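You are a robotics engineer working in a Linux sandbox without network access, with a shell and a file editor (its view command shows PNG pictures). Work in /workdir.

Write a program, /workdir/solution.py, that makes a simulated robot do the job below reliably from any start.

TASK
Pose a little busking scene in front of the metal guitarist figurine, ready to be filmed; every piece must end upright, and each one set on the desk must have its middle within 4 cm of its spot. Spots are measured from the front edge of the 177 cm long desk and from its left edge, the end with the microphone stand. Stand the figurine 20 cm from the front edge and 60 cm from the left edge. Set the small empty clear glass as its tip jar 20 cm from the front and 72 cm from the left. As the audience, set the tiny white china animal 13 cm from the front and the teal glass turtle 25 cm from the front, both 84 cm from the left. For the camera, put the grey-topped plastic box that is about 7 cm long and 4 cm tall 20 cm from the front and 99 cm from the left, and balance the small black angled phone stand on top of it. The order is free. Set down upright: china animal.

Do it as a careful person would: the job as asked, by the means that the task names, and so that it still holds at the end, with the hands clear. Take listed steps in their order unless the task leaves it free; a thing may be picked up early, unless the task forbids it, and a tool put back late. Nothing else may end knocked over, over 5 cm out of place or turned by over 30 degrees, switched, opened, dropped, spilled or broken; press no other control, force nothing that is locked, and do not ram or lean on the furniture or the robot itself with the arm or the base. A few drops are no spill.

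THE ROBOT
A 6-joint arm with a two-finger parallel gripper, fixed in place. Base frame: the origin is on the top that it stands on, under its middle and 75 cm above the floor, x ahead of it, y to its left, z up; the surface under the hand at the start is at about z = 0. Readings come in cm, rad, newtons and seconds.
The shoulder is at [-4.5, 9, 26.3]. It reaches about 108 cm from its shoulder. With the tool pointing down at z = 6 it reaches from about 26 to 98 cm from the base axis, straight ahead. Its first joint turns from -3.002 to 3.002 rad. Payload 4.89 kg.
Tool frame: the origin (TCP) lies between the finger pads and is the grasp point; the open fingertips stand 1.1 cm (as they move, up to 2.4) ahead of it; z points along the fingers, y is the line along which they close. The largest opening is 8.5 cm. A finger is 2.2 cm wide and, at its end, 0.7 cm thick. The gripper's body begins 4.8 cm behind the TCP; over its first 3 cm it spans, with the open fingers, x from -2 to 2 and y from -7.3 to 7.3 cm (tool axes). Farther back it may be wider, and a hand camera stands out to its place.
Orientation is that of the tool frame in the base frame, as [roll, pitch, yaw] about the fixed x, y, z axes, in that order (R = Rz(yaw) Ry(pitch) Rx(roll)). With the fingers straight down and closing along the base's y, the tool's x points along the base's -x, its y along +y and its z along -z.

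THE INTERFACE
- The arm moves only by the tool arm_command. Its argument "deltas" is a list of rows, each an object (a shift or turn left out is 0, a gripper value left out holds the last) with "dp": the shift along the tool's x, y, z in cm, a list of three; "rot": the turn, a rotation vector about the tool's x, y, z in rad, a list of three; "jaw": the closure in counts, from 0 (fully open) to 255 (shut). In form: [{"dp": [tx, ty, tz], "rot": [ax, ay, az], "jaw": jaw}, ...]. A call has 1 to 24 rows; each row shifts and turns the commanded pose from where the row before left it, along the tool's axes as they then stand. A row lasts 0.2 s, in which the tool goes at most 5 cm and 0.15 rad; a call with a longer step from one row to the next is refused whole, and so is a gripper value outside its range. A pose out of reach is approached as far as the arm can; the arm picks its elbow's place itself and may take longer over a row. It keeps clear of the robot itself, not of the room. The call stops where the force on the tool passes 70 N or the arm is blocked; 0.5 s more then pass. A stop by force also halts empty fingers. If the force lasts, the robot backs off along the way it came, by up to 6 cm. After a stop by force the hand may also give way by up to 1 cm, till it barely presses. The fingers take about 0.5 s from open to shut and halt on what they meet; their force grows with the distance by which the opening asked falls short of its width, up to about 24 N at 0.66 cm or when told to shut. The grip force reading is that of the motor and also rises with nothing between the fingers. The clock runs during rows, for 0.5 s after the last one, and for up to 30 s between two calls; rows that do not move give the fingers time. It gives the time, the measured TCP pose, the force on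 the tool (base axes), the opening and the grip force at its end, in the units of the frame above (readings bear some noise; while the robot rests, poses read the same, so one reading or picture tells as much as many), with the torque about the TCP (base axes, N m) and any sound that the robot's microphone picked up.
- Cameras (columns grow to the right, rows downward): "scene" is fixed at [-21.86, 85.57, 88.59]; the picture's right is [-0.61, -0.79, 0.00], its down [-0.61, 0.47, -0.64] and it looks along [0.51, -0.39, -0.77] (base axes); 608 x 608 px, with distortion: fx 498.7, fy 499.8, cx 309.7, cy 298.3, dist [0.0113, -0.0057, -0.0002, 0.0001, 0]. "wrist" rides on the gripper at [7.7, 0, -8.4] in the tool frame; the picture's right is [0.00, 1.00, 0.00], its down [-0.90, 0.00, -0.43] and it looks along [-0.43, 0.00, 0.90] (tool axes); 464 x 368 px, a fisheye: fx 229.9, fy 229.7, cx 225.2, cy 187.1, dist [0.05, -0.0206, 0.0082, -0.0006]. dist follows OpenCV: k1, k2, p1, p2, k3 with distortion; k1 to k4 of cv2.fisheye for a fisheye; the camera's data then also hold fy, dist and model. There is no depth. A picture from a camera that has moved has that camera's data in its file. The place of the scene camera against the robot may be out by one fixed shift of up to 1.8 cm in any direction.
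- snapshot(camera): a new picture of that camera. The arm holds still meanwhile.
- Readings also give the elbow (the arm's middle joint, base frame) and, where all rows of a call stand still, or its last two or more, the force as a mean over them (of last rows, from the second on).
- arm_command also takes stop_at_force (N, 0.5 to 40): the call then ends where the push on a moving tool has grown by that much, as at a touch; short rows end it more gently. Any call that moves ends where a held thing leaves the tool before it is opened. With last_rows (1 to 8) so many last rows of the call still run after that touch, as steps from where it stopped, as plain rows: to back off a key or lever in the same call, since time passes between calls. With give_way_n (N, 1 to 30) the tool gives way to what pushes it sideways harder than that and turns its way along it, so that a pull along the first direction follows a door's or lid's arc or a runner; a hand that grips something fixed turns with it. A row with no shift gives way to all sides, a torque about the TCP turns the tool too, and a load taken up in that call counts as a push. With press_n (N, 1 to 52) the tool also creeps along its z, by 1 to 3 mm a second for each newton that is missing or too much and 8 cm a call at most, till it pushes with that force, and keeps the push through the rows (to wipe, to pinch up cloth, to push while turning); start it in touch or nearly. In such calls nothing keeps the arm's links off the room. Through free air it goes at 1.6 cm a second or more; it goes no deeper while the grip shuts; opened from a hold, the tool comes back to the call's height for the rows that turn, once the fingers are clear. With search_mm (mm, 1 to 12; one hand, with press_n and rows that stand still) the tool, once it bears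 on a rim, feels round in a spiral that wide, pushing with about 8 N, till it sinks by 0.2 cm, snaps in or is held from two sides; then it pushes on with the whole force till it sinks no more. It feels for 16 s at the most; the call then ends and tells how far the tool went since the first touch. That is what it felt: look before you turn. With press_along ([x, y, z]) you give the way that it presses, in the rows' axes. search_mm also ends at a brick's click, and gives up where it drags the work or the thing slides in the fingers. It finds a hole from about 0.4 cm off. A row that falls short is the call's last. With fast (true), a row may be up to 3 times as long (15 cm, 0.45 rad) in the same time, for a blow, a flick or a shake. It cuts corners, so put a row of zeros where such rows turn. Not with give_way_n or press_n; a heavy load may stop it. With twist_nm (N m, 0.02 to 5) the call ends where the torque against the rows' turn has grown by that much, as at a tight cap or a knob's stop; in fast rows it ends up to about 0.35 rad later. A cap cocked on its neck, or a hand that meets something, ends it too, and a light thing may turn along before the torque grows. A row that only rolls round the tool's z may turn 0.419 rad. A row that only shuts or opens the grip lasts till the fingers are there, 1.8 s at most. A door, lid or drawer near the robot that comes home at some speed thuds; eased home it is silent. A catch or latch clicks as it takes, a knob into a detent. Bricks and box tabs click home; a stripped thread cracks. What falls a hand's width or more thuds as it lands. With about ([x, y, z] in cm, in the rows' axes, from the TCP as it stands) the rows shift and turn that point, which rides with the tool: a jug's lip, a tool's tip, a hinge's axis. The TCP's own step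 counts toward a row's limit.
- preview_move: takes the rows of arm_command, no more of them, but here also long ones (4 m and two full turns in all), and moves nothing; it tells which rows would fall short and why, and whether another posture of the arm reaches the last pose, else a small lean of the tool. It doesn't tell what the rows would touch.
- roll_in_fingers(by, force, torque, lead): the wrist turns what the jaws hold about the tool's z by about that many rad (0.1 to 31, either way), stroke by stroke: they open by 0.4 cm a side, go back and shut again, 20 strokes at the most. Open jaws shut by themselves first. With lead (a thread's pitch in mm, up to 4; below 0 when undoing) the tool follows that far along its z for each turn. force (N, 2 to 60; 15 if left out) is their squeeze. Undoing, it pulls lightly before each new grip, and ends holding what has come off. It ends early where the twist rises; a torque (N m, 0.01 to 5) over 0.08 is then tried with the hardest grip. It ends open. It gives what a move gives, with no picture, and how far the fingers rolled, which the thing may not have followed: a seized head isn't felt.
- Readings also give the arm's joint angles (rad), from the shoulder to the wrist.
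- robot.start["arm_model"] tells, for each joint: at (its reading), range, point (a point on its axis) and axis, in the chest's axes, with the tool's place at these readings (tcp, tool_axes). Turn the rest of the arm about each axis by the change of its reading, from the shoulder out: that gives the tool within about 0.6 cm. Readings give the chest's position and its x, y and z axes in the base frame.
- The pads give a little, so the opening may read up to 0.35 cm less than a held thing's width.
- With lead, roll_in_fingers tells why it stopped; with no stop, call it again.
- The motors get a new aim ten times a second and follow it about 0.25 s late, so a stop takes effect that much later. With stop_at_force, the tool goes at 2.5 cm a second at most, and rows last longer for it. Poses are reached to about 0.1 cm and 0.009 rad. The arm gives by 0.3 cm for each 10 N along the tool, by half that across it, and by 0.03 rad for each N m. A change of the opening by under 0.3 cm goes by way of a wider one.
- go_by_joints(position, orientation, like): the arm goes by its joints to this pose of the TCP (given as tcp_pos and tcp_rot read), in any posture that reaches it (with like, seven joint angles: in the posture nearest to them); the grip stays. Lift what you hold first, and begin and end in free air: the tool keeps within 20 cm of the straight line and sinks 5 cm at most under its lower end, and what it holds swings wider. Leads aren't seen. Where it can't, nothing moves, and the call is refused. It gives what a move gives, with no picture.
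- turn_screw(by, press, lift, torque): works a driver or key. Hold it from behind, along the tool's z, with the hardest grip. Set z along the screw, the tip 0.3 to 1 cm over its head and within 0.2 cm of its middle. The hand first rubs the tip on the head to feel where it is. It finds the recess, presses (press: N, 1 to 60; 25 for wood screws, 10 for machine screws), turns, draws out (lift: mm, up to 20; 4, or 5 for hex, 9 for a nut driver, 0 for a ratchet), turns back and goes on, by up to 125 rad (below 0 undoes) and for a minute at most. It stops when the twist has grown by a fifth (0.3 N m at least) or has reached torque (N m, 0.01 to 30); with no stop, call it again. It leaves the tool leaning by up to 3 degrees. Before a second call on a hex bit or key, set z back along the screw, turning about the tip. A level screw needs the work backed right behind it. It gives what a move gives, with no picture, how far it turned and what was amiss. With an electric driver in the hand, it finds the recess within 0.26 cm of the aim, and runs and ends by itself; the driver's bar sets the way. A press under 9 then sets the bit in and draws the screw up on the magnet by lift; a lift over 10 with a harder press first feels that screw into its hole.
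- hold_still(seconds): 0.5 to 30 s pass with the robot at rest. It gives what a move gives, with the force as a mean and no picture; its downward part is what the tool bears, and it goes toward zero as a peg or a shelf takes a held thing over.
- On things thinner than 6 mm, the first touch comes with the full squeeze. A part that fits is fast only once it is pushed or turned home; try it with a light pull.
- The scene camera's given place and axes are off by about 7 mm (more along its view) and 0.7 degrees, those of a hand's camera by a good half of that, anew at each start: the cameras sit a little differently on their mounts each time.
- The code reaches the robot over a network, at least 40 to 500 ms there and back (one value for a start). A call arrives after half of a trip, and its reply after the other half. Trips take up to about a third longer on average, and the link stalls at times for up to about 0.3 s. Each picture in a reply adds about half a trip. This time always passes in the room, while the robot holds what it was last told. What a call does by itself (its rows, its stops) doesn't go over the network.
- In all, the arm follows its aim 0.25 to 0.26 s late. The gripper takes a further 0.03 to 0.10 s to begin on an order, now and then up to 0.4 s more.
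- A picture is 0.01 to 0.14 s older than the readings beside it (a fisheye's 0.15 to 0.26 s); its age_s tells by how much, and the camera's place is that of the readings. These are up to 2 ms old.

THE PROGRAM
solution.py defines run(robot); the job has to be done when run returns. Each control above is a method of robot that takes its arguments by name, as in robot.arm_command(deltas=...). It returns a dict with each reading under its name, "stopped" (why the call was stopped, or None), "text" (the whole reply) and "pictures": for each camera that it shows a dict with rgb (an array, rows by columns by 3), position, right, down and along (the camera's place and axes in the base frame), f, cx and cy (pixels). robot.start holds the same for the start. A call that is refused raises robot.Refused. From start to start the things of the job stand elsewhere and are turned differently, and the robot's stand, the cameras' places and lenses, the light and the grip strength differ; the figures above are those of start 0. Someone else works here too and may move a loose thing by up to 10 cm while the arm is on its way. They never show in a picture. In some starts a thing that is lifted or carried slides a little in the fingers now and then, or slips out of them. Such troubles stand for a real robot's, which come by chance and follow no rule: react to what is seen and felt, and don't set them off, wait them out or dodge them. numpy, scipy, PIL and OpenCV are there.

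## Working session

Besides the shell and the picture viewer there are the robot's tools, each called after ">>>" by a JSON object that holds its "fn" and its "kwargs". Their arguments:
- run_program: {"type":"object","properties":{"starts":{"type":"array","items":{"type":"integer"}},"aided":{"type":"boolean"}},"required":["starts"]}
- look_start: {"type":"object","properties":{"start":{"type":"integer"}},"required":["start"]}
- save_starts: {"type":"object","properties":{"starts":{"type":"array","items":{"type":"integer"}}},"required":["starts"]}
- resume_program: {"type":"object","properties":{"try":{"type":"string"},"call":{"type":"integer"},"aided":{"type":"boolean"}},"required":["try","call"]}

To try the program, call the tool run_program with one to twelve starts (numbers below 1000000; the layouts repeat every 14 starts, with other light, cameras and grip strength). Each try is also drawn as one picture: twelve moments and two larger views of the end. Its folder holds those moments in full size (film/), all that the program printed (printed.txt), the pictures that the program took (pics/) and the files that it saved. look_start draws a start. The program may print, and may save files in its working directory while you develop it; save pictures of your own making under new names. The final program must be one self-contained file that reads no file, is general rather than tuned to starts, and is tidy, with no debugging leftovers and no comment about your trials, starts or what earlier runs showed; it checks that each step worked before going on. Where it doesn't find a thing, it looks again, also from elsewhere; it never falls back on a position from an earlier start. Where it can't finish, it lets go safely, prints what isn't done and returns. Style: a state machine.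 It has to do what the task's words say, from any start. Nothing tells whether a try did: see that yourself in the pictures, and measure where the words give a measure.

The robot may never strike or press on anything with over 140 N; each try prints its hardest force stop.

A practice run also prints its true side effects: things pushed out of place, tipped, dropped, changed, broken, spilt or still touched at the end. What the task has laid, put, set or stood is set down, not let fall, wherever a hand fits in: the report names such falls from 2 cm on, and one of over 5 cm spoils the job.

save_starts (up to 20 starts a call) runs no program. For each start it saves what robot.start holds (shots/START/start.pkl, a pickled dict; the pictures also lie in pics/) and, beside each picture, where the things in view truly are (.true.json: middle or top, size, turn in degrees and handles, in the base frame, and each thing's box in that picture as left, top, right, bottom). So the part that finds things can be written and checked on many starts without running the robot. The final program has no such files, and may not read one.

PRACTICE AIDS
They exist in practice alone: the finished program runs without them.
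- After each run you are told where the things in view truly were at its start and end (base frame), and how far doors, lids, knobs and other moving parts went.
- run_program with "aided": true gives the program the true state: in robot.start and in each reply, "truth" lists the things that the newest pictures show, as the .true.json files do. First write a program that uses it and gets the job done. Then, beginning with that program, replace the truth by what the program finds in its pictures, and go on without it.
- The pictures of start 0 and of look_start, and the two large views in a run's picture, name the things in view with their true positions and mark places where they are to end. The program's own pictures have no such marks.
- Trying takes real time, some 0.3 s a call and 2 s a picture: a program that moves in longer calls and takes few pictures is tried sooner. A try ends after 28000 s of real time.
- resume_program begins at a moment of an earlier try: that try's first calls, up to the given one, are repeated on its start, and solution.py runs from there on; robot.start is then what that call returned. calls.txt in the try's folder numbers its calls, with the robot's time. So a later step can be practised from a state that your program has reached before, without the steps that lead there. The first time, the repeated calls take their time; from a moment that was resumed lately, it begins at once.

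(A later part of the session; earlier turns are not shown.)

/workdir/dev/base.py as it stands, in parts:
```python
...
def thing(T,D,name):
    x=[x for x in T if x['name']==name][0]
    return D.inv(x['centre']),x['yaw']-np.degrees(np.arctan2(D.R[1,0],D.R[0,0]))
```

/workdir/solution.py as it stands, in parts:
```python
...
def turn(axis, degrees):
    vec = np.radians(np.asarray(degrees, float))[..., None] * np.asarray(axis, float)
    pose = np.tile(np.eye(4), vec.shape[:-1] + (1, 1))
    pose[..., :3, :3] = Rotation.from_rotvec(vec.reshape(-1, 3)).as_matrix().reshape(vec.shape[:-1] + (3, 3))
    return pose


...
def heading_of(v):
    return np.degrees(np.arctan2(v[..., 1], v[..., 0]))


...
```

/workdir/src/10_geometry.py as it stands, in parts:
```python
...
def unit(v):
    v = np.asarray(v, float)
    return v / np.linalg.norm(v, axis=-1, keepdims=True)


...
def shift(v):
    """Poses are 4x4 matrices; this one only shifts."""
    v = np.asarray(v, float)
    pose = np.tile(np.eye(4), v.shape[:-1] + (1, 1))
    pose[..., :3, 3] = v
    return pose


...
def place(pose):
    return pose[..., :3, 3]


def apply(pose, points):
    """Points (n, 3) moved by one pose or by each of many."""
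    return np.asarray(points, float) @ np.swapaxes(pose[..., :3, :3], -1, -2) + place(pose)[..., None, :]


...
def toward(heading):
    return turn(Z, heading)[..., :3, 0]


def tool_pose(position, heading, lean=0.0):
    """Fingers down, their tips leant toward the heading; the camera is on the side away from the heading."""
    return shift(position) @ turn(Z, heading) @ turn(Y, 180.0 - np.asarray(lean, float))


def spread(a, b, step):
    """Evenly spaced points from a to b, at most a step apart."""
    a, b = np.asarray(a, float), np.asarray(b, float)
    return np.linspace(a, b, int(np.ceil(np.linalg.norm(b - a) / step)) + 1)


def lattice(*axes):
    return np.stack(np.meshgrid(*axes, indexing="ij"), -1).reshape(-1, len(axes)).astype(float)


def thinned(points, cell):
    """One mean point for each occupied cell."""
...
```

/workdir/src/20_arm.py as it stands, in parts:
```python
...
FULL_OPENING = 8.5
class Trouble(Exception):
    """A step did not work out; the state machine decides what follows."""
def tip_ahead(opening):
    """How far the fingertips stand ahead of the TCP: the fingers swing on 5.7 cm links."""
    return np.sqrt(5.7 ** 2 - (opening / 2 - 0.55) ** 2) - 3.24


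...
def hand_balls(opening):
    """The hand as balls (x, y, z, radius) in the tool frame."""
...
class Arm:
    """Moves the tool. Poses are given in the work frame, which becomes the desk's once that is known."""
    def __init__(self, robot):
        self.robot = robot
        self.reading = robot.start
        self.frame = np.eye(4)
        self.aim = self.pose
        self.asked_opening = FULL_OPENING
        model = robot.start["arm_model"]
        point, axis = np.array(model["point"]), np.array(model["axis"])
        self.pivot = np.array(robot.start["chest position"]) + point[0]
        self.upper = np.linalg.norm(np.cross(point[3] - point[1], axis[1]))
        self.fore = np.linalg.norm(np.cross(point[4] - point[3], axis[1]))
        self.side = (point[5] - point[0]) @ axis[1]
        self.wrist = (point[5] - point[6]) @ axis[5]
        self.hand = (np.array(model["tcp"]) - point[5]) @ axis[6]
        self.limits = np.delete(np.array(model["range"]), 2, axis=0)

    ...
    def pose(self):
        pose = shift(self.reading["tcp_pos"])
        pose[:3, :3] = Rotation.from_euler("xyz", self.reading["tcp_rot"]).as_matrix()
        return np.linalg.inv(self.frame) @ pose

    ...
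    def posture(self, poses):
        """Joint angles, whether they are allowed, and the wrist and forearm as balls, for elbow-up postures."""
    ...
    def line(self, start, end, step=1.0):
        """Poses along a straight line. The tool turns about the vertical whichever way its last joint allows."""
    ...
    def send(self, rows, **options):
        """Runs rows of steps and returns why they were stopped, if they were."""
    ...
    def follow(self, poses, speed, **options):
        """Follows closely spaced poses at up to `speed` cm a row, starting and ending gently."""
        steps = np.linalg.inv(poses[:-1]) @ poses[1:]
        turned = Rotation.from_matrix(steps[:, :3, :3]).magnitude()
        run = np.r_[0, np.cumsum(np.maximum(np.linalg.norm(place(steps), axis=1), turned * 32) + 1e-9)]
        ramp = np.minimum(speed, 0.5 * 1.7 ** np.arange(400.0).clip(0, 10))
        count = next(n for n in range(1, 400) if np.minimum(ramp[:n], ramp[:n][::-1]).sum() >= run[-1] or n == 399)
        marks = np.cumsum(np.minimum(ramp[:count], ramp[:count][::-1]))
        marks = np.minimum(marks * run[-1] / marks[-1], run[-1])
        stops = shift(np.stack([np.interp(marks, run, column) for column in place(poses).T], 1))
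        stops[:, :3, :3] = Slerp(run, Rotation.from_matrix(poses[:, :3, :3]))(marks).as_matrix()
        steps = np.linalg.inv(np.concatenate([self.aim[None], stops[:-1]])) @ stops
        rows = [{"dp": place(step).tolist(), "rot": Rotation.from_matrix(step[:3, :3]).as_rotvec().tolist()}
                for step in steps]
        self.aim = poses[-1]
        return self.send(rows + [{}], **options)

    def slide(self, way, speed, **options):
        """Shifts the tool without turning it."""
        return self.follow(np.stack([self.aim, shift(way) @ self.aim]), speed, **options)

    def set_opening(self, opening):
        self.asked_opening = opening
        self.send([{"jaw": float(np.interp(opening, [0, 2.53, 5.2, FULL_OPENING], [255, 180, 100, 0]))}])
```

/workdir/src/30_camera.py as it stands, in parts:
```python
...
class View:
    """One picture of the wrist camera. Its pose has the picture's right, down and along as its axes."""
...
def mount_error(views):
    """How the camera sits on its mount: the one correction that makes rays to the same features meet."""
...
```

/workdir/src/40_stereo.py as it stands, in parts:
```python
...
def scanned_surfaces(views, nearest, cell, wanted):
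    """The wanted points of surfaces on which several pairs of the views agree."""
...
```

View /workdir/pics/a.png

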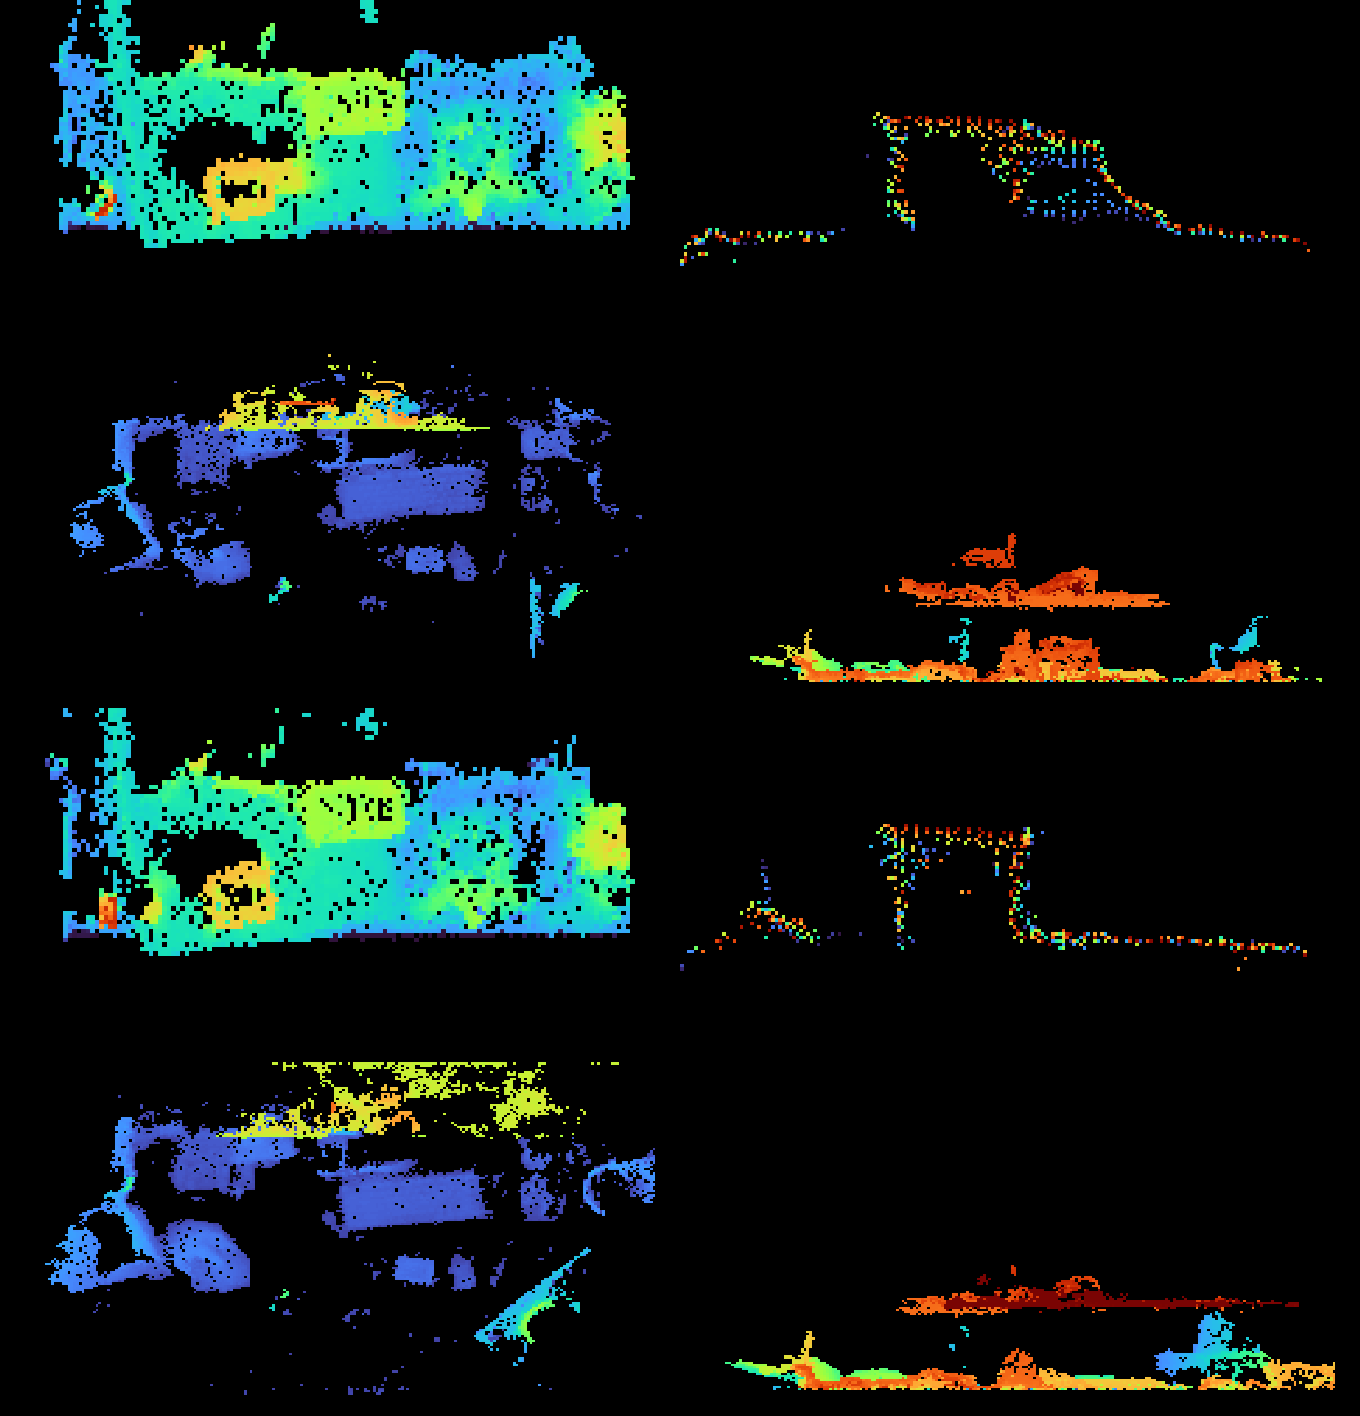

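```bash
cd /workdir && cat > src/50_things.py <<'EOF'
# ---------------------------------------------------------------- the things


def egg(centre, radii, lowest=-90):
    """Points on an ellipsoid, from the given latitude up."""
    angles = np.radians(lattice(np.arange(0, 360, 10), np.arange(lowest, 91, 10)))
    ring = np.cos(angles[:, 1])
    sphere = np.c_[ring * np.cos(angles[:, 0]), ring * np.sin(angles[:, 0]), np.sin(angles[:, 1])]
    return sphere * radii + centre


def block(low, high):
    points = lattice(*[spread([a], [b], 0.5)[:, 0] for a, b in zip(low, high)])
    return points[np.any(np.isclose(points, low) | np.isclose(points, high), axis=1)]


def swept(shape, start, end):
    return np.vstack([shape + point for point in spread(start, end, 0.5)])


def rod(start, end, radius):
    return swept(radius * np.vstack([np.eye(3), -np.eye(3)]), start, end)


def hoop(radius, z):
    return radius * toward(np.arange(0, 360, 12)) + z * Z


@dataclass(eq=False)
class Thing:
    """A thing of the job. Its frame has z up when it stands, with the origin in the face that it stands on."""
    name: str
    spot: tuple                 # cm from the desk's left and front edge
    parts: list                 # convex point sets
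    pinches: list               # points that go between the pads
    closings: tuple             # headings along which the fingers may close
    width: float                # between the pads
    opening: float              # on the way in
    depths: tuple               # how far the fingertips may pass the pinch
    squeeze: float = 1.0        # by how much the fingers are asked to close further than the width
    middle: tuple = (0, 0, 0)
    pose: np.ndarray = None     # None while it is not known where the thing is
    last_place: np.ndarray = None
    tries: int = 0
    studied: bool = False

    @cached_property
    def points(self):
        return thinned(np.vstack(self.parts), 0.4)

    @cached_property
    def height(self):
        return max(part[:, 2].max() for part in self.parts)

    @cached_property
    def grasps(self):
        """Tool poses in the thing's frame, and for each the cost of how little of the pads it uses."""
        pinch, closing, flip, lean, depth, aside = lattice(
            range(len(self.pinches)), self.closings, (90, 270), range(-60, 61, 5 if self.tight else 15),
            self.depths, (-0.5, -0.25, 0, 0.25, 0.5) if self.width < 2 else (0,)).T
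        along = shift(np.c_[aside, 0 * aside, depth - tip_ahead(self.width)])
        poses = tool_pose(np.array(self.pinches, float)[pinch.astype(int)], closing + flip, lean) @ along
        return poses, 0.3 * pinch + 3 * (max(self.depths) - depth) + 3 * aside ** 2

    @property
    def tight(self):
        return self.opening - self.width < 1.6

    @property
    def upright(self):
        return self.pose is not None and self.pose[2, 2] > 0.95

    @property
    def surface(self):
        return apply(self.pose, self.points)

    @property
    def support(self):
        """The height of what it rests on."""
        return apply(self.pose, np.vstack(self.parts))[:, 2].min()

    @property
    def centre(self):
        return apply(self.pose, [np.add(self.middle, self.height / 2 * Z)])[0]


def things_of_the_job():
    any_way = range(0, 180, 15)
    figurine = Thing(
        "guitarist figurine", (60, 20), middle=(0.7, -0.3, 0),
        parts=[block((-3.25, -2.25, 0), (3.25, 2.25, 0.3)), egg((0.2, -0.2, 15.8), 1.05),
               egg((0.2, -0.2, 16.8), (1.45, 1.45, 0.9), 0), rod((0.5, 0, 14.8), (1.5, 0, 8.7), 0.45),
               rod((1.5, 0, 8.7), (1.5, 0, 0.5), 0.4), rod((1.5, 0, 8.7), (-1.3, -0.4, 0.5), 0.4),
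               rod((0.5, 0, 13.5), (-1.9, -0.3, 12.3), 0.35), rod((-1.9, -0.3, 12.3), (-2.3, -0.8, 9.5), 0.35),
               rod((0.5, 0, 13.5), (4.8, -0.6, 12.3), 0.35), rod((-1.0, -0.8, 8.0), (6.3, -1.5, 14.3), 0.35),
               rod((-4.2, -0.2, 7.0), (0.5, -0.9, 9.2), 0.4), rod((-1.25, -0.8, 3.8), (0.5, -0.9, 9.2), 0.4)],
        pinches=[(0.2, -0.2, 16.8)], closings=any_way, width=2.8, opening=5.5, depths=(2.3,))
    glass = Thing(
        "glass", (72, 20), parts=[np.vstack([hoop(1.8 + z / 6, z) for z in np.linspace(0, 3.6, 8)])],
        pinches=[(0, 0, 3.2)], closings=any_way, width=4.75, opening=7.0, depths=(1.5, 2.2))
    box = Thing(
        "box", (99, 20), parts=[block((-3.3, -2.4, 0), (3.3, 2.4, 4.1))],
        pinches=[(0, 0, 2.6)], closings=(90,), width=4.8, opening=7.0, depths=(1.0, 1.6))
    stand = Thing(
        "phone stand", (99, 20),
        parts=[block((-2.3, -2, 0), (2.3, 2, 0.3)), block((1.9, -2, 0), (2.3, 2, 1.6)),
               swept(block((-0.2, -2, 0), (0.2, 2, 0)), (0.5, 0, 0.3), (-1.75, 0, 6.5))],
        pinches=[(-0.8, 0, 3.8)], closings=(90,), width=4.0, opening=6.2, depths=(1.2, 1.9))
    turtle = Thing(
        "turtle", (84, 25), middle=(0.6, 0, 0),
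        parts=[egg((0, 0, 0.6), (4.9, 3.55, 4.6), 0), egg((6, 0, 2.4), (1.3, 0.9, 0.9))]
        + [egg((x, y, 0.6), (0.8, 0.8, 0.6)) for x in (-3.7, 3.5) for y in (-3.2, 3.2)],
        pinches=[(x, 0, 0.9) for x in (0, 0.4, 0.8)], closings=(90,), width=7.05, opening=FULL_OPENING,
        depths=(0.0, 0.15, 0.3, 0.45, 0.6), squeeze=2.4)
    animal = Thing(
        "china animal", (84, 13),
        parts=[egg((-0.6, -0.05, 2.05), 0.68), egg((-0.35, 0.1, 0.9), (0.75, 0.75, 0.9)),
               egg((-1, -0.4, 0.38), 0.38), egg((0.55, -0.4, 0.45), 0.45), egg((1.1, 0.1, 0.55), 0.3)],
        pinches=[(-0.52, 0, 1.9)], closings=range(0, 180, 6), width=1.45, opening=2.5, depths=(0.5, 0.75, 1.0),
        squeeze=0.4)
    return [figurine, glass, box, stand, turtle, animal]


EOF
cat > src/70_plan.py <<'EOF'
# ---------------------------------------------------------------- keeping clear


class Obstacles:
    """Points of the room's surfaces over a level floor, and the ways between them."""

    def __init__(self, arm, points, floor=0.0):
        self.arm, self.floor = arm, floor
        self.tree = cKDTree(points)

    def distance(self, poses, balls, cap):
        """For each pose, how near the balls come to a point; anything beyond the cap counts as the cap."""
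        centres, nearest = apply(poses, balls[:, :3]), np.full(poses.shape[:-2], float(cap))
        for radius in np.unique(balls[:, 3]):
            found = self.tree.query(centres[..., balls[:, 3] == radius, :], distance_upper_bound=cap + radius)[0]
            nearest = np.minimum(nearest, found.min(-1) - radius)
        return nearest

    def over_floor(self, poses, balls):
        return (apply(poses, balls[:, :3])[..., 2] - balls[:, 3]).min(-1) - self.floor

    def clearance(self, poses, balls, cap):
        """The same for the balls and the arm's links together; far below zero where the arm cannot go."""
        _, allowed, links = self.arm.posture(poses)
        found = self.tree.query(links[..., :3], distance_upper_bound=cap + links[..., 3].max())[0]
        beside_links = (np.minimum(found, links[..., 2]) - links[..., 3]).min(-1)
        return np.where(allowed, np.minimum(self.distance(poses, balls, cap), beside_links), -9.0)

    def route(self, start, end, balls, margin, detours=True):
        """Straight legs that keep the margin, or near their ends the room that there is; None if there are none."""
        def room(poses):
            return np.minimum(self.clearance(poses, balls, margin), 2 * self.over_floor(poses, balls))

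        ends = np.stack([start, end])
        at_ends = np.maximum(room(ends), -0.5) - 0.15

        def leg(a, b):
            poses = self.arm.line(a, b)
            if poses is None:
                return None
            apart = np.linalg.norm(place(poses)[:, None] - place(ends), axis=-1)
            needed = np.minimum((at_ends + 0.12 * apart).min(1), margin)
            return poses if all(np.all(room(poses[k::3]) >= needed[k::3]) for k in (1, 2, 3)) else None

        def ways_out(pose):
            ways = []
            for back in (0 * Z, -4 * pose[:3, 2], -8 * pose[:3, 2], -6 * Y, -14 * Y):
                first = leg(pose, shift(back) @ pose)
                for rise in (0, 2, 4.5, 8, 12, 18, 26) if first is not None else ():
                    second = leg(first[-1], shift(rise * Z) @ first[-1])
                    if second is None:
                        break
                    ways.append(([first, second], np.linalg.norm(back) + rise + 2 * bool(rise) + 2 * back.any()))
            return ways

        direct = leg(start, end)
        if direct is not None:
            return [direct]
        pairs = sorted(product(ways_out(start), ways_out(end)), key=lambda pair: pair[0][1] + pair[1][1]
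                       + np.linalg.norm(place(pair[0][0][1][-1] - pair[1][0][1][-1])))
        for (out, _), (back, _) in pairs[:120] + pairs[120::6]:
            across = leg(out[1][-1], back[1][-1])
            if across is not None:
                return [poses for poses in (*out, across, back[1][::-1], back[0][::-1])
                        if not np.allclose(poses[0], poses[-1])]
        for heading in range(0, 360, 90) if detours else ():
            hub = tool_pose(OPEN_AIR, heading)
            halves = [self.route(a, b, balls, margin, False) for a, b in ((start, hub), (hub, end))]
            if None not in halves:
                return halves[0] + halves[1]
        return None

    def viewpoints(self, eye, target, balls):
        """Tool poses that put the camera at the eye and the target well in its picture, the handiest first."""
        heading, lean = lattice(range(0, 360, 15), range(-60, 61, 10)).T
        poses = tool_pose(0 * Z, heading, lean)
        poses = shift(eye - poses[:, :3, :3] @ CAMERA_PLACE) @ poses
        off = np.degrees(np.arccos((poses[:, :3, :3] @ BEST_SIGHT @ unit(target - eye)).clip(-1, 1)))
        poses, off = poses[off < 28], off[off < 28]
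        room = np.minimum(self.clearance(poses, balls, 5), self.over_floor(poses, balls))
        travel = np.abs(self.arm.posture(poses)[0] - self.arm.posture(self.arm.aim)[0])[:, 3:].sum(1)
        order = np.argsort((off / 12) ** 2 + travel + (5 - room) ** 2)
        return poses[order[room[order] > 2]]


@dataclass
class Plan:
    """How a thing is taken and where it is put."""
    grasp: np.ndarray           # the tool in the thing's frame
    pick: np.ndarray
    put: np.ndarray
    load: np.ndarray            # the hand and the thing as balls in the tool frame

    @staticmethod
    def raised(pose):
        """Drawn back along the fingers till the thing is off its support."""
        return pose @ shift(LIFT / min(pose[2, 2], -0.5) * Z)


def cramped(obstacles, poses, thing):
    """The cost of moving the fingers in, closing them and raising the hand at each pose; inf where there is no room."""
    wide, narrow = hand_balls(thing.opening), hand_balls(thing.width)
    cost = np.where(obstacles.over_floor(poses, narrow) > 0.1, 0.0, np.inf)
    for back, balls in ((0, wide), (0, narrow), (1.2, wide), (2.5, wide), (4.5, wide), (STANDOFF, wide)):
        padded = balls + np.outer(np.where(balls[:, 2] < -3, 0.4, 0), [0, 0, 0, 1])
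        left = np.isfinite(cost)
        room = obstacles.clearance(poses[left] @ shift(-back * Z), padded, 1.2)
        cost[left] = np.where(room > -0.35, np.maximum(cost[left], 5 * (1.2 - room) ** 2), np.inf)
    return cost + 2 * (1 + poses[:, 2, 2]) + 30 * poses[:, 2, 1] ** 2


def plans_for(thing, goals, goal_costs, at_pick, at_put):
    """Ways to take the thing and put it at one of the goals, the roomiest first."""
    grasps, costs = thing.grasps
    level = np.abs((thing.pose @ grasps)[:, 2, 1]) < 0.15
    grasps, costs = grasps[level], costs[level] + cramped(at_pick, thing.pose @ grasps[level], thing)
    body = np.c_[thinned(thing.points, 0.8), np.full(len(thinned(thing.points, 0.8)), 0.2)]
    room = at_put.distance(goals, body, 2.0)
    goals, goal_costs = goals[room > 0.3], (goal_costs + 3 * (2.0 - room) ** 2)[room > 0.3]
    goals, goal_costs = goals[np.argsort(goal_costs)[:100]], np.sort(goal_costs)[:100]
    order, options = np.argsort(costs)[:np.isfinite(costs).sum()], []
    for index in order[:16].tolist() + order[16:400:12].tolist() if len(goals) else ():
        pick, puts = thing.pose @ grasps[index], goals @ grasps[index]
        if options and costs[index] > min(options)[0] + 2:
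            break
        rolled = np.abs(at_put.arm.posture(puts)[0] - at_put.arm.posture(pick)[0])[:, 5]
        totals = costs[index] + goal_costs + cramped(at_put, puts, thing) + 0.3 * rolled
        options += [(totals[best], index, best) for best in np.argsort(totals)[:3] if np.isfinite(totals[best])]
    for _, index, best in sorted(options)[:8]:
        held = np.c_[apply(np.linalg.inv(grasps[index]), body[:, :3]), body[:, 3]]
        yield Plan(grasps[index], thing.pose @ grasps[index], goals[best] @ grasps[index],
                   np.vstack([hand_balls(thing.width), held]))


EOF
cat > src/00_head.py <<'EOF'
from dataclasses import dataclass
from enum import Enum, auto
from functools import cached_property, lru_cache
from itertools import combinations, product

import cv2
import numpy as np
from scipy import ndimage
from scipy.optimize import least_squares, minimize
from scipy.spatial import ConvexHull, cKDTree
from scipy.spatial.transform import Rotation, Slerp

CAMERA_PLACE = np.array([7.7, 0.0, -8.4])       # in the tool frame
BEST_SIGHT = np.array([-0.15, 0.0, 0.989])      # the part of the picture above the fingers, in the tool frame
OPEN_AIR = np.array([85.0, 25.0, 40.0])         # well above the scene that is to be built
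STANDOFF = 7.0                                  # the hand's last straight run toward a thing
LIFT = 1.6                                      # things are carried this low

EOF
```

```text
(no output)
```

```bash
cd /workdir && python3 - <<'EOF'
s=open('src/20_arm.py').read()
s=s.replace("return self.send(rows + [{}], **options)","return self.send(rows + [{}, {}], **options)")
a=s.index("    def set_opening")
s=s[:a]+'''    def set_opening(self, opening, step=FULL_OPENING):
        """Moves the fingers, by about `step` a row."""
        widths = np.linspace(self.opening, opening, max(int(abs(opening - self.opening) / step), 1) + 1)[1:]
        self.send([{"jaw": float(np.interp(width, [0, 2.53, 5.2, FULL_OPENING], [255, 180, 100, 0]))}
                   for width in widths])


'''
s=s.replace("        self.asked_opening = FULL_OPENING\n","")
open('src/20_arm.py','w').write(s)
s=open('src/00_head.py').read().replace("STANDOFF = 7.0","STANDOFF = 8.0"); open('src/00_head.py','w').write(s)
EOF
cat > src/80_scene.py <<'EOF'
# ---------------------------------------------------------------- what is known of the room


class Scene:
    """The pictures so far, the room's surfaces and the places of the things."""

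    def __init__(self, arm):
        self.arm, self.things = arm, things_of_the_job()
        self.views, self.mount, self.surfaces = [], np.eye(4), np.empty((0, 3))

    def named(self, name):
        return next(thing for thing in self.things if thing.name == name)

    def known(self, but=None):
        return [thing for thing in self.things if thing.pose is not None and thing is not but]

    def picture(self):
        shown = self.arm.robot.snapshot(camera="wrist")["pictures"]["wrist"]
        self.views.append(View(shown, self.arm.frame @ self.arm.pose, self.arm.opening))
        self.pose_views()
        return self.views[-1]

    def pose_views(self):
        for view in self.views:
            view.pose = np.linalg.inv(self.arm.frame) @ view.reported @ self.mount

    def calibrate(self):
        self.mount = mount_error(self.views[:40])
        self.pose_views()

    def adopt_frame(self, frame):
        self.arm.adopt_frame(frame)
        self.pose_views()

    def scan(self, views, nearest, cell, wanted):
        """Maps a part of the room anew."""
        points = scanned_surfaces(views, nearest, cell, lambda found: wanted(found) & (found[:, 2] > 0.9))
        self.surfaces = np.vstack([self.surfaces[~wanted(self.surfaces)], points[points[:, 2] > 1.3]])

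    def unmap(self, thing):
        """Takes a thing out of the map, with the skirt that stereo drapes round it; its own shape stands in."""
        below_top = thing.surface[:, 2].max() + 0.6 - self.surfaces[:, 2]
        beside = cKDTree(thing.surface[:, :2]).query(self.surfaces[:, :2], distance_upper_bound=3)[0]
        skirt = np.clip(1.8 - 0.7 * (self.surfaces[:, 2] - thing.support), 0.5, None)
        self.surfaces = self.surfaces[(beside > skirt) | (below_top < 0) | (self.surfaces[:, 2] < thing.support - 1)]

    def tall_parts(self):
        """What stands well above the shelf, such as a plain screen, is taken to go on upward unseen."""
        raised = self.surfaces[self.surfaces[:, 2] > 18]
        if len(raised) == 0:
            return raised
        shelf = np.argmax(np.bincount(np.rint(raised[:, 2]).astype(int)))
        tall = thinned(raised[raised[:, 2] > shelf + 8.5], 1.0)
        tall = tall[cKDTree(tall).query(tall, 5)[0][:, -1] < 2.2]
        return thinned(np.vstack([tall + rise * Z for rise in range(1, 32)]), 1.0)

    def obstacles(self, but=None, floor=0.0):
        """All that the hand must avoid; a floor stands in for the mapped surfaces up to its height."""
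        points = [self.surfaces[self.surfaces[:, 2] > floor + 0.6], self.tall_parts()]
        return Obstacles(self.arm, np.vstack(points + [thing.surface for thing in self.known(but)]), floor)

    def is_placed(self, thing):
        if not thing.upright:
            return False
        if thing.name == "phone stand":
            box = self.named("box")
            return (self.is_placed(box) and abs(thing.support - box.height) < 1
                    and np.linalg.norm((thing.centre - box.centre)[:2]) < 1.8)
        return thing.support < 1 and np.linalg.norm(thing.centre[:2] - thing.spot) < 2.8

    def goals(self, thing):
        """Poses in which the thing would count as placed, and their costs."""
        if thing.name == "phone stand":
            return self.named("box").pose @ shift(self.named("box").height * Z) @ turn(Z, [0, 180]), np.zeros(2)
        offsets = np.vstack([0 * Z, toward(np.arange(0, 360, 60)), 2 * toward(np.arange(30, 390, 60))])
        return self.standing(thing, offsets + (*thing.spot, 0), 2 * np.linalg.norm(offsets, axis=1), 10)

    def parking(self, thing):
        """Poses on the desk away from all spots, and their costs."""
        places = lattice(np.arange(44, 112, 4), np.arange(8, 40, 4), [0])
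        places = places[cKDTree([other.spot for other in self.things]).query(places[:, :2])[0] > 12]
        return self.standing(thing, places, 0.1 * np.linalg.norm(places - place(thing.pose), axis=1), 45)

    @staticmethod
    def standing(thing, places, costs, step):
        turned = turn(Z, np.arange(0, 360, step)) @ shift(-np.array(thing.middle))
        return (shift(places)[:, None] @ turned).reshape(-1, 4, 4), np.repeat(costs, len(turned))

EOF
cat > src/90_job.py <<'EOF'

# ---------------------------------------------------------------- the state machine

MAX_TRIES = 6
FREE_SPEED, CARRY_SPEED = 4.5, 2.0      # cm a row


class State(Enum):
    FIND_FRONT = auto()
    FIND_LEFT = auto()
    SURVEY = auto()
    CHOOSE = auto()
    SEARCH = auto()
    STUDY = auto()
    REACH = auto()
    GRASP = auto()
    LIFT = auto()
    CARRY = auto()
    SET_DOWN = auto()
    RELEASE = auto()
    REVIEW = auto()
    RECOVER = auto()
    FINISH = auto()
    DONE = auto()


class Job:
    """Each state is the method of its name: it does one step, checks it and returns the next state."""

    def __init__(self, robot):
        self.arm = Arm(robot)
        self.scene = Scene(self.arm)
        self.thing = self.plan = self.grip = None
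        self.to_park = self.reviewed = self.surveyed = False
        self.troubles, self.wariness = 0, 0.0

    def run(self):
        state = State.FIND_FRONT
        while state is not State.DONE:
            try:
                state = getattr(self, state.name.lower())()
            except Trouble as trouble:
                print(f"{state.name.lower()}: {trouble}")
                self.troubles += 1
                state = State.DONE if state is State.FINISH else State.RECOVER

    # -- shared moves

    def empty_route(self, pose):
        hand = hand_balls(round(min(max(self.arm.opening, 0.0), FULL_OPENING), 1))
        return self.scene.obstacles().route(self.arm.aim, pose, hand, 2.0 + self.wariness)

    def travel(self, legs, speed):
        for poses in legs:
            if self.arm.follow(poses, speed):
                self.wariness = min(self.wariness + 1.0, 3.0)
                self.arm.slide(-2 * unit(place(poses[-1] - poses[0]) + 1e-6 * Z), 0.5, stop_at_force=8)
                raise Trouble("the move was stopped on its way")

    def look(self, stations):
        """A picture from each eye toward its target, as far as the arm gets there."""
        if self.arm.opening < FULL_OPENING - 0.3:
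            self.rise()
            self.arm.set_opening(FULL_OPENING)
        views = []
        for eye, target in np.array(stations, float):
            poses = self.scene.obstacles().viewpoints(eye, target, hand_balls(FULL_OPENING))
            legs = next(filter(None, map(self.empty_route, poses[:3])), None)
            if legs:
                self.travel(legs, FREE_SPEED)
                views.append(self.scene.picture())
        return views

    def rise(self):
        """Draws the hand back along its fingers till it has room to open."""
        poses = self.arm.aim @ shift(np.outer([0, 3, 6, 9, 12], -Z))
        room = self.scene.obstacles().clearance(poses, hand_balls(FULL_OPENING), 1.5)
        if np.argmax(room) > 0:
            self.arm.slide(place(poses[np.argmax(room)] - poses[0]), 1.5)

    # -- finding the desk and the things

    def find_front(self):
        arm, start = self.arm, self.arm.aim
        for spin in (0, 90, 180, 270):
            poses = arm.line(arm.aim, start @ turn(Z, spin))
            if poses is not None:
                self.travel([poses], FREE_SPEED)
                self.scene.picture()
        self.scene.calibrate()
        self.scene.adopt_frame(self.scene.front_frame())
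        return State.FIND_LEFT

    def find_left(self):
        base = self.arm.base[0]
        self.look([((base - left, 14, 45), (base - left - aside, 18, 0))
                   for left, aside in ((30, 0), (44, 0), (58, 0), (72, 8), (86, 16))])
        self.scene.calibrate()
        self.scene.adopt_frame(self.scene.corner_frame())
        return State.SURVEY

    def survey(self):
        first = len(self.scene.views) if self.surveyed else 0
        self.look([((u, 34, 45), (u, 36, 0)) for u in (58, 72, 86, 100, 114)]
                  + [((u, v, z), (u - 6, 74, 28)) for u, v, z in ((104, 46, 56), (93, 48, 48), (82, 46, 56),
                                                                  (71, 48, 48), (62, 42, 56), (58, 36, 47))])
        self.scene.calibrate()
        views = self.scene.views[first:]
        self.scene.scan(views, 20, 0.6, lambda points: np.linalg.norm((points - self.arm.base)[:, :2], axis=1) > 12)
        for thing in self.scene.things:
            self.scene.find(thing, views)
        for thing in self.scene.known():
            self.scene.unmap(thing)
        self.surveyed = True
        return State.CHOOSE

    def choose(self):
        scene, self.to_park = self.scene, False
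        left = [thing for thing in scene.things if not scene.is_placed(thing) and thing.tries < MAX_TRIES]
        lost = [thing for thing in left if thing.pose is None]
        if not scene.is_placed(scene.named("box")):
            left = [thing for thing in left if thing.name != "phone stand"]
        if not lost and not left:
            return State.FINISH if self.reviewed else State.REVIEW
        self.reviewed, self.thing = False, (lost + left)[0]
        if lost:
            return State.SEARCH
        return State.STUDY if self.thing.support > 10 and not self.thing.studied else State.REACH

    def search(self):
        """Looks for a thing round the place where it last was; failing that, everywhere."""
        thing = self.thing
        if thing.last_place is not None and thing.last_place[2] > 10:
            self.scene.find(thing, self.look_closely(thing.last_place), thing.last_place, 14)
        if thing.last_place is not None and thing.pose is None:
            below = np.array([thing.last_place[0], min(thing.last_place[1], 55), 0])
            eyes = below + 9 * toward([0, 180, 270, 90]) + (thing.height + 28) * Z
            self.scene.find(thing, self.look([(eye, below) for eye in eyes]), below, 22)
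        if thing.pose is not None:
            return State.CHOOSE
        thing.tries += 2
        return State.SURVEY

    def look_closely(self, target):
        return self.look([(target + offset, target + 1.5 * Z) for offset in (
            (14, -9, 25), (7, -9, 25), (0, -9, 25), (-6, -9, 25), (-2, -15, 18), (5, -15, 18), (12, -15, 18))])

    def study(self):
        """Maps the crowded surroundings of a thing on the shelf finely."""
        thing, target = self.thing, place(self.thing.pose)
        views = self.look_closely(target)
        self.scene.calibrate()
        self.scene.scan(views, 13, 0.3, lambda points: np.linalg.norm(points - target, axis=1) < 20)
        for other in self.scene.known():
            if np.linalg.norm(place(other.pose) - target) < 24:
                self.scene.find(other, views, place(other.pose), 5)
        for other in self.scene.known():
            self.scene.unmap(other)
        thing.studied = thing.pose is not None
        return State.CHOOSE

    # -- moving one thing

    def carry_route(self, start, plan):
        return self.scene.obstacles(self.thing).route(start, plan.raised(plan.put), plan.load, 1.2 + self.wariness)

    def reach(self):
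        """Plans the whole move, brings the hand before the thing and looks whether all is still as planned."""
        arm, scene, thing = self.arm, self.scene, self.thing
        thing.tries += 1
        self.rise()
        arm.set_opening(thing.opening)
        goals = scene.parking(thing) if self.to_park else scene.goals(thing)
        for plan in plans_for(thing, *goals, scene.obstacles(thing, thing.support), scene.obstacles(thing)):
            legs = self.carry_route(plan.raised(plan.pick), plan) and self.empty_route(plan.pick @ shift(-STANDOFF * Z))
            if legs:
                break
        else:
            return self.make_room()
        self.travel(legs, FREE_SPEED)
        if scene.changes(scene.picture(), thing):
            return State.CHOOSE
        self.plan, plan.pick = plan, thing.pose @ plan.grasp
        return State.GRASP

    def make_room(self):
        """With no way to move a thing, parks the one that is in its way or else looks at it anew."""
        thing = self.thing
        print(f"there is no room to move the {thing.name}")

        def apart(other):
            return min(np.linalg.norm(other.centre[:2] - where) for where in (thing.centre[:2], thing.spot))

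        near = [other for other in self.scene.known(thing)
                if apart(other) < 11 and not self.scene.is_placed(other) and other.tries < MAX_TRIES]
        if near and not self.to_park:
            self.thing, self.to_park = min(near, key=apart), True
            return State.REACH
        return State.STUDY

    def grasp(self):
        arm, thing, pick = self.arm, self.thing, self.plan.pick
        stopped = (arm.follow(np.stack([arm.aim, pick @ shift((1 - STANDOFF) * Z)]), 1.0)
                   or arm.slide((STANDOFF - 3) * pick[:3, 2], 0.5, stop_at_force=5)
                   or arm.slide(place(pick - arm.pose), 0.3, stop_at_force=4))
        if stopped and np.linalg.norm(place(pick - arm.pose)) > 0.35:
            self.back_out()
            raise Trouble(f"the fingers met something on their way to the {thing.name}")
        arm.set_opening(thing.width - thing.squeeze, 0.35)
        self.grip = arm.opening
        if not max(thing.width - thing.squeeze + 0.1, thing.width - 0.5) < self.grip < thing.width + 0.6:
            self.back_out()
            raise Trouble(f"the fingers did not close on the {thing.name} as they should")
        return State.LIFT

    def back_out(self):
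        """Opens and leaves along the fingers; where the thing now is has to be seen anew."""
        self.arm.set_opening(self.thing.opening, 0.6)
        self.grip = None
        self.arm.slide(-STANDOFF * self.arm.aim[:3, 2], 1.5)
        self.scene.lose(self.thing, self.arm.aim @ shift(STANDOFF * Z) @ np.linalg.inv(self.plan.grasp))

    @property
    def holding(self):
        return self.grip is not None and self.arm.opening > self.thing.width - self.thing.squeeze + 0.08

    def lift(self):
        arm, plan = self.arm, self.plan
        stopped = arm.slide(place(plan.raised(plan.pick) - plan.pick), 0.4, stop_at_force=15)
        if stopped or not self.holding or arm.opening < self.grip - 0.25:
            if self.holding:
                arm.slide(place(plan.pick - arm.pose), 0.3, stop_at_force=2.5)
            self.back_out()
            raise Trouble(f"the {self.thing.name} did not come up with the hand")
        return State.CARRY

    def carry(self):
        legs = self.carry_route(self.arm.aim, self.plan)
        if legs is None:
            raise Trouble(f"there is no way to carry the {self.thing.name}")
        for poses in legs:
            stopped = self.arm.follow(poses, CARRY_SPEED)
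            if not self.holding:
                self.arm.hold_still(1.0)
                self.back_out()
                raise Trouble(f"the {self.thing.name} slipped out of the fingers")
            if stopped:
                raise Trouble(f"the {self.thing.name} met something on its way")
        self.thing.pose = self.arm.pose @ np.linalg.inv(self.plan.grasp)
        self.scene.changes(self.scene.picture(), None)
        return State.SET_DOWN

    def set_down(self):
        arm, put = self.arm, self.plan.put
        path = np.stack([arm.aim, shift(0.6 * Z) @ put, shift(-0.9 * Z) @ put])
        touched = arm.follow(path, 0.2, stop_at_force=2.5)
        if self.holding and not touched:
            arm.slide((LIFT + 0.9) * Z, 0.5)
            raise Trouble(f"nothing was felt under the {self.thing.name}")
        return State.RELEASE

    def release(self):
        arm, thing = self.arm, self.thing
        thing.pose = self.plan.put @ np.linalg.inv(self.plan.grasp)
        arm.set_opening(thing.opening, 0.4)
        self.grip = None
        if arm.slide(-STANDOFF * arm.aim[:3, 2], 1.2):
            raise Trouble(f"the hand was stopped as it left the {thing.name}")
        self.scene.changes(self.scene.picture(), thing)
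        return State.CHOOSE

    # -- endings

    def review(self):
        views = self.look([((u, v, 38), (u, 20, 3)) for u, v in ((100, 12), (90, 30), (78, 10), (66, 28))])
        for thing in self.scene.known():
            if thing.support < 10:
                self.scene.find(thing, views, place(thing.pose), 5)
        self.reviewed = True
        return State.CHOOSE

    def recover(self):
        """Takes a held thing back to where it came from, or failing that sets it down right below."""
        if self.holding and self.plan.put is not self.plan.pick:
            self.plan.put = self.plan.pick
            return State.CARRY
        if self.grip is not None:
            if self.holding:
                self.arm.slide(-place(self.arm.aim)[2] * Z, 0.3, stop_at_force=2.5)
            self.back_out()
        return State.CHOOSE if self.surveyed and self.troubles < 25 else State.FINISH

    def finish(self):
        undone = [thing.name for thing in self.scene.things if not self.scene.is_placed(thing)]
        print(f"not done: {', '.join(undone)}" if undone else "the scene is set")
        if self.surveyed:
            self.rise()
        return State.DONE


def run(robot):
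    Job(robot).run()
EOF
python3 - <<'EOF'
s=open('/workdir/src/20_arm.py').read()
s=s.replace('''    def set_opening''','''    def hold_still(self, seconds):
        self.reading = self.robot.hold_still(seconds=seconds)

    def set_opening''')
open('/workdir/src/20_arm.py','w').write(s)
EOF
cat > dev/log.py <<'EOF'

# ======== dev logging
import pickle, time, sys, traceback
NAMES={'guitarist figurine':'guitarist figurine','small glass':'glass','project box':'box','phone stand':'phone stand','teal glass turtle':'turtle','small china animal':'china animal'}
LOG=dict(views=[],events=[],maps=[]); TRUE={}; RAW={}; CTX=dict(state='',job=None)
def truth_frame(T):
    x=[x for x in T if x['name']=='desk front strip'][0]
    return shift([*x['top'][:2],0])@turn(Z,x['yaw'])@shift([-87,-14.5,0])
def note(*a):
    j=CTX['job']; s='%6.1f %5.0f %-9s '%(j.arm.reading['time'],time.process_time(),CTX['state'])+' '.join(str(np.round(x,2)) if isinstance(x,(np.ndarray,float)) else str(x) for x in a)
    LOG['events'].append(s); open('events.txt','a').write(s+'\n')
def take_truth(T):
    for x in T or []:
        RAW[x['name']]=x
        n=NAMES.get(x['name'])
        if n:
            p=shift([*x['centre'][:2],x['foot_top_z'][0]])@turn(Z,x['yaw'])
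            if n=='guitarist figurine': p=p@shift([-1.38,.05,0])@turn(Z,23.5)
            if n=='turtle': p=p@shift([-1.1,0,0])
            j=CTX['job']
            if n in TRUE and j and np.linalg.norm(place(p-TRUE[n][0]))>.4 and not (j.thing is not None and j.thing.name==n and j.grip is not None):
                Fi=np.linalg.inv(LOG['F']); note('TRUE-MOVED',n,place(Fi@TRUE[n][0]),place(Fi@p),'tilt',x['tilt'])
            TRUE[n]=(p,x['tilt'])
class Spy:
    def __init__(s,r): s.r=r; s.start=r.start; s.Refused=r.Refused
    def hold_still(s,**k): return s.r.hold_still(**k)
    def arm_command(s,**k):
        o=s.r.arm_command(**k); take_truth(o.get('truth'))
        if o['stopped']: note('stopped',o['stopped'][:70],place(np.linalg.inv(CTX['job'].arm.frame)@shift(o['tcp_pos'])),o['wrist_force'],o['opening'])
        if 'jaw' in k['deltas'][-1]: note('jaw',k['deltas'][-1]['jaw'],o['opening'],o['gripper_force'],o['wrist_force'])
        return o
    def snapshot(s,**k):
        o=s.r.snapshot(**k); take_truth(o.get('truth')); j=CTX['job']; pic=dict(o['pictures']['wrist']); pic['rgb']=cv2.imencode('.png',np.asarray(pic['rgb']))[1]
        LOG['views'].append(dict(pic=pic,tool=j.arm.frame@j.arm.pose,opening=j.arm.opening,state=CTX['state'],thing=j.thing and j.thing.name,true=dict(TRUE),
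            shown=[NAMES[x['name']] for x in o.get('truth') or [] if x['name'] in NAMES],belief={t.name:j.arm.frame@t.pose for t in j.scene.known()},frame=j.arm.frame,time=j.arm.reading['time']))
        return o
def wrap(name):
    f=getattr(Job,name)
    def g(self):
        CTX['state']=name
        try: r=f(self)
        except Trouble as e: note('TROUBLE',e); raise
        t=self.thing; extra=[]
        if name in('survey','study'): LOG['maps'].append((name,self.arm.frame,self.scene.surfaces.astype(np.float32)))
        if name=='reach' and r is State.GRASP:
            p=self.plan; G=p.pick; note('plan pick',place(G),'z',G[:3,2],'x',G[:3,0],'inobj',place(p.grasp),'put',place(p.put),'z',p.put[:3,2])
        if t is not None and t.pose is not None and t.name in TRUE and name in('reach','study','search','release'):
            T=np.linalg.inv(self.arm.frame)@TRUE[t.name][0]; extra=['err',place(t.pose-T),'yaw',(heading_of(t.pose[:3,0])-heading_of(T[:3,0])+180)%360-180,'tilt',TRUE[t.name][1]]
        if name in('grasp','lift','carry','set_down'): extra=['open',self.arm.opening,'F',self.arm.reading['wrist_force'],'at',place(self.arm.pose-(self.plan.pick if name in('grasp','lift') else self.plan.put)),'tilt',TRUE.get(t.name,(0,0))[1]]
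        if name!='choose': note('->',r.name,t and t.name,*extra)
        return r
    setattr(Job,name,g)
for _s in State:
    if _s is not State.DONE: wrap(_s.name.lower())
def run(robot):
    if robot.start.get('truth'): LOG['F']=truth_frame(robot.start['truth']); take_truth(robot.start['truth'])
    LOG['start']={k:v for k,v in robot.start.items() if k not in('pictures','text')}
    job=CTX['job']=Job(Spy(robot))
    try: job.run()
    finally:
        LOG['frame']=job.arm.frame; LOG['mount']=job.scene.mount; pickle.dump(LOG,open('log.pkl','wb'))
EOF
cat > dev/aid.py <<'EOF'

# ======== dev: truth instead of perception
def _front(self):
    return LOG['F']@shift([place(np.linalg.inv(LOG['F']))[0],0,0])
def _corner(self): return np.linalg.inv(self.arm.frame)@LOG['F']
def _true(self,thing):
    if thing.name not in TRUE or TRUE[thing.name][1]>25: return None
    p=np.linalg.inv(self.arm.frame)@TRUE[thing.name][0]
    if place(p)[2]<.5: p[2,3]=0
    return p
def _find(self,thing,views,near=None,radius=None):
    thing.pose=_true(self,thing)
    if thing.pose is None and thing.name in TRUE: thing.tries+=2
def _changes(self,view,thing):
    out=False
    for t in self.known():
        if t is CTX['job'].thing and CTX['job'].grip is not None: continue
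        p=_true(self,t)
        if p is None or np.linalg.norm(place(p-t.pose))>1: self.lose(t,t.pose); out=True
        elif t is thing: t.pose=p
    return out
def _lose(self,thing,pose): thing.last_place=place(pose).copy(); thing.pose=None
Scene.front_frame=_front; Scene.corner_frame=_corner; Scene.find=_find; Scene.changes=_changes; Scene.lose=_lose
EOF
cat > build.sh <<'EOF'
#!/bin/bash
# ./build.sh [dev files...]  -> solution.py
cd /workdir; cat src/*.py > solution.py; for f in "$@"; do cat dev/$f.py >> solution.py; done; python3 -m py_compile solution.py && wc -l solution.py
EOF
chmod +x build.sh; ./build.sh log aid
```

```text
1154 solution.py
```

>>> {"fn": "run_program", "kwargs": {"starts": [0], "aided": true}}

```text
start 0: the program crashed; ended at 478 s after 177 calls; force stops 0; side effects: none; picture: runs/009_start0/film.png
truly, at the start (base frame, cm): guitarist figurine middle [12.6, 57.2, 8.9], turned -134.0 degrees; desk front strip top [0.5, 50.0, 0.0], turned -90.0 degrees; small glass middle [13.3, 44.6, 1.8], turned -70.0 degrees; small china animal middle [59.0, 77.0, 26.7], turned -90.0 degrees; project box middle [20.0, 36.0, 2.1], turned -90.0 degrees; phone stand middle [22.7, 45.5, 3.3], turned -28.0 degrees; teal glass turtle middle [61.4, 53.8, 26.8], turned -78.0 degrees; orange lip balm middle [58.8, 45.9, 26.6], turned 22.0 degrees; baseball middle [60.3, 40.4, 27.9], turned -30.0 degrees
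truly, at the end (base frame, cm): guitarist figurine middle [12.6, 57.2, 8.9], turned -134.0 degrees; small glass middle [13.3, 44.6, 1.8], turned -70.0 degrees; small china animal middle [59.0, 77.0, 26.7], turned -90.0 degrees; project box middle [20.0, 36.0, 2.1], turned -90.0 degrees; phone stand middle [22.7, 45.5, 3.3], turned -28.0 degrees; teal glass turtle middle [61.4, 53.8, 26.8], turned -78.0 degrees
truly, parts that move: microphone turns from -25 (shut) to 25 (open) degrees: 0 at the start, 0 to 0 on the way, 0 at the end; microphone pole slides from 0 (shut) to 60 (open) mm: -0 at the start, -0 to -0 on the way, -0 at the end; monitor power button slides from 0 (shut) to 2 (open) mm: -0 at the start, -0 to -0 on the way, -0 at the end; head thumb screw turns from 0 (shut) to 180 (open) degrees: 0 at the start, 0 to 0 on the way, 0 at the end; mute button slides from 0 (shut) to 3 (open) mm: -0 at the start, -0 to -0 on the way, -0 at the end
uld
grasp: the fingers did not close on the glass as they should
Traceback (most recent call last):
  File "solution.py", line 1129, in run
    try: job.run()
         ~~~~~~~^^
  File "solution.py", line 809, in run
    state = getattr(self, state.name.lower())()
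  File "solution.py", line 1111, in g
    try: r=f(self)
           ~^^^^^^
  File "solution.py", line 906, in search
    self.scene.find(thing, self.look([(eye, below) for eye in eyes]), below, 22)
                           ~~~~~~~~~^^^^^^^^^^^^^^^^^^^^^^^^^^^^^^^^
  File "solution.py", line 836, in look
    legs = next(filter(None, map(self.empty_route, poses[:3])), None)
  File "solution.py", line 819, in empty_route
    return self.scene.obstacles().route(self.arm.aim, pose, hand, 2.0 + self.wariness)
           ~~~~~~~~~~~~~~~~~~~~~~~~~~~~^^^^^^^^^^^^^^^^^^^^^^^^^^^^^^^^^^^^^^^^^^^^^^^
  File "solution.py", line 605, in route
    pairs = sorted(product(ways_out(start), ways_out(end)), key=lambda pair: pair[0][1] + pair[1][1]
                                            ~~~~~~~~^^^^^
  File "solution.py", line 594, in ways_out
    first = leg(pose, shift(back) @ pose)
  File "solution.py", line 589, in leg
    return poses if all(np.all(room(poses[k::3]) >= needed[k::3]) for k in (1, 2, 3)) else None
                    ~~~^^^^^^^^^^^^^^^^^^^^^^^^^^^^^^^^^^^^^^^^^^^^^^^^^^^^^^^^^^^^^^
  File "solution.py", line 589, in <genexpr>
    return poses if all(np.all(room(poses[k::3]) >= needed[k::3]) for k in (1, 2, 3)) else None
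                               ~~~~^^^^^^^^^^^^^
  File "solution.py", line 578, in room
    return np.minimum(self.clearance(poses, balls, margin), 2 * self.over_floor(poses, balls))
                      ~~~~~~~~~~~~~~^^^^^^^^^^^^^^^^^^^^^^
  File "solution.py", line 571, in clearance
    found = self.tree.query(links[..., :3], distance_upper_bound=cap + links[..., 3].max())[0]
                                                                       ~~~~~~~~~~~~~~~~~^^
ValueError: zero-size array to reduction operation maximum which has no identity
```

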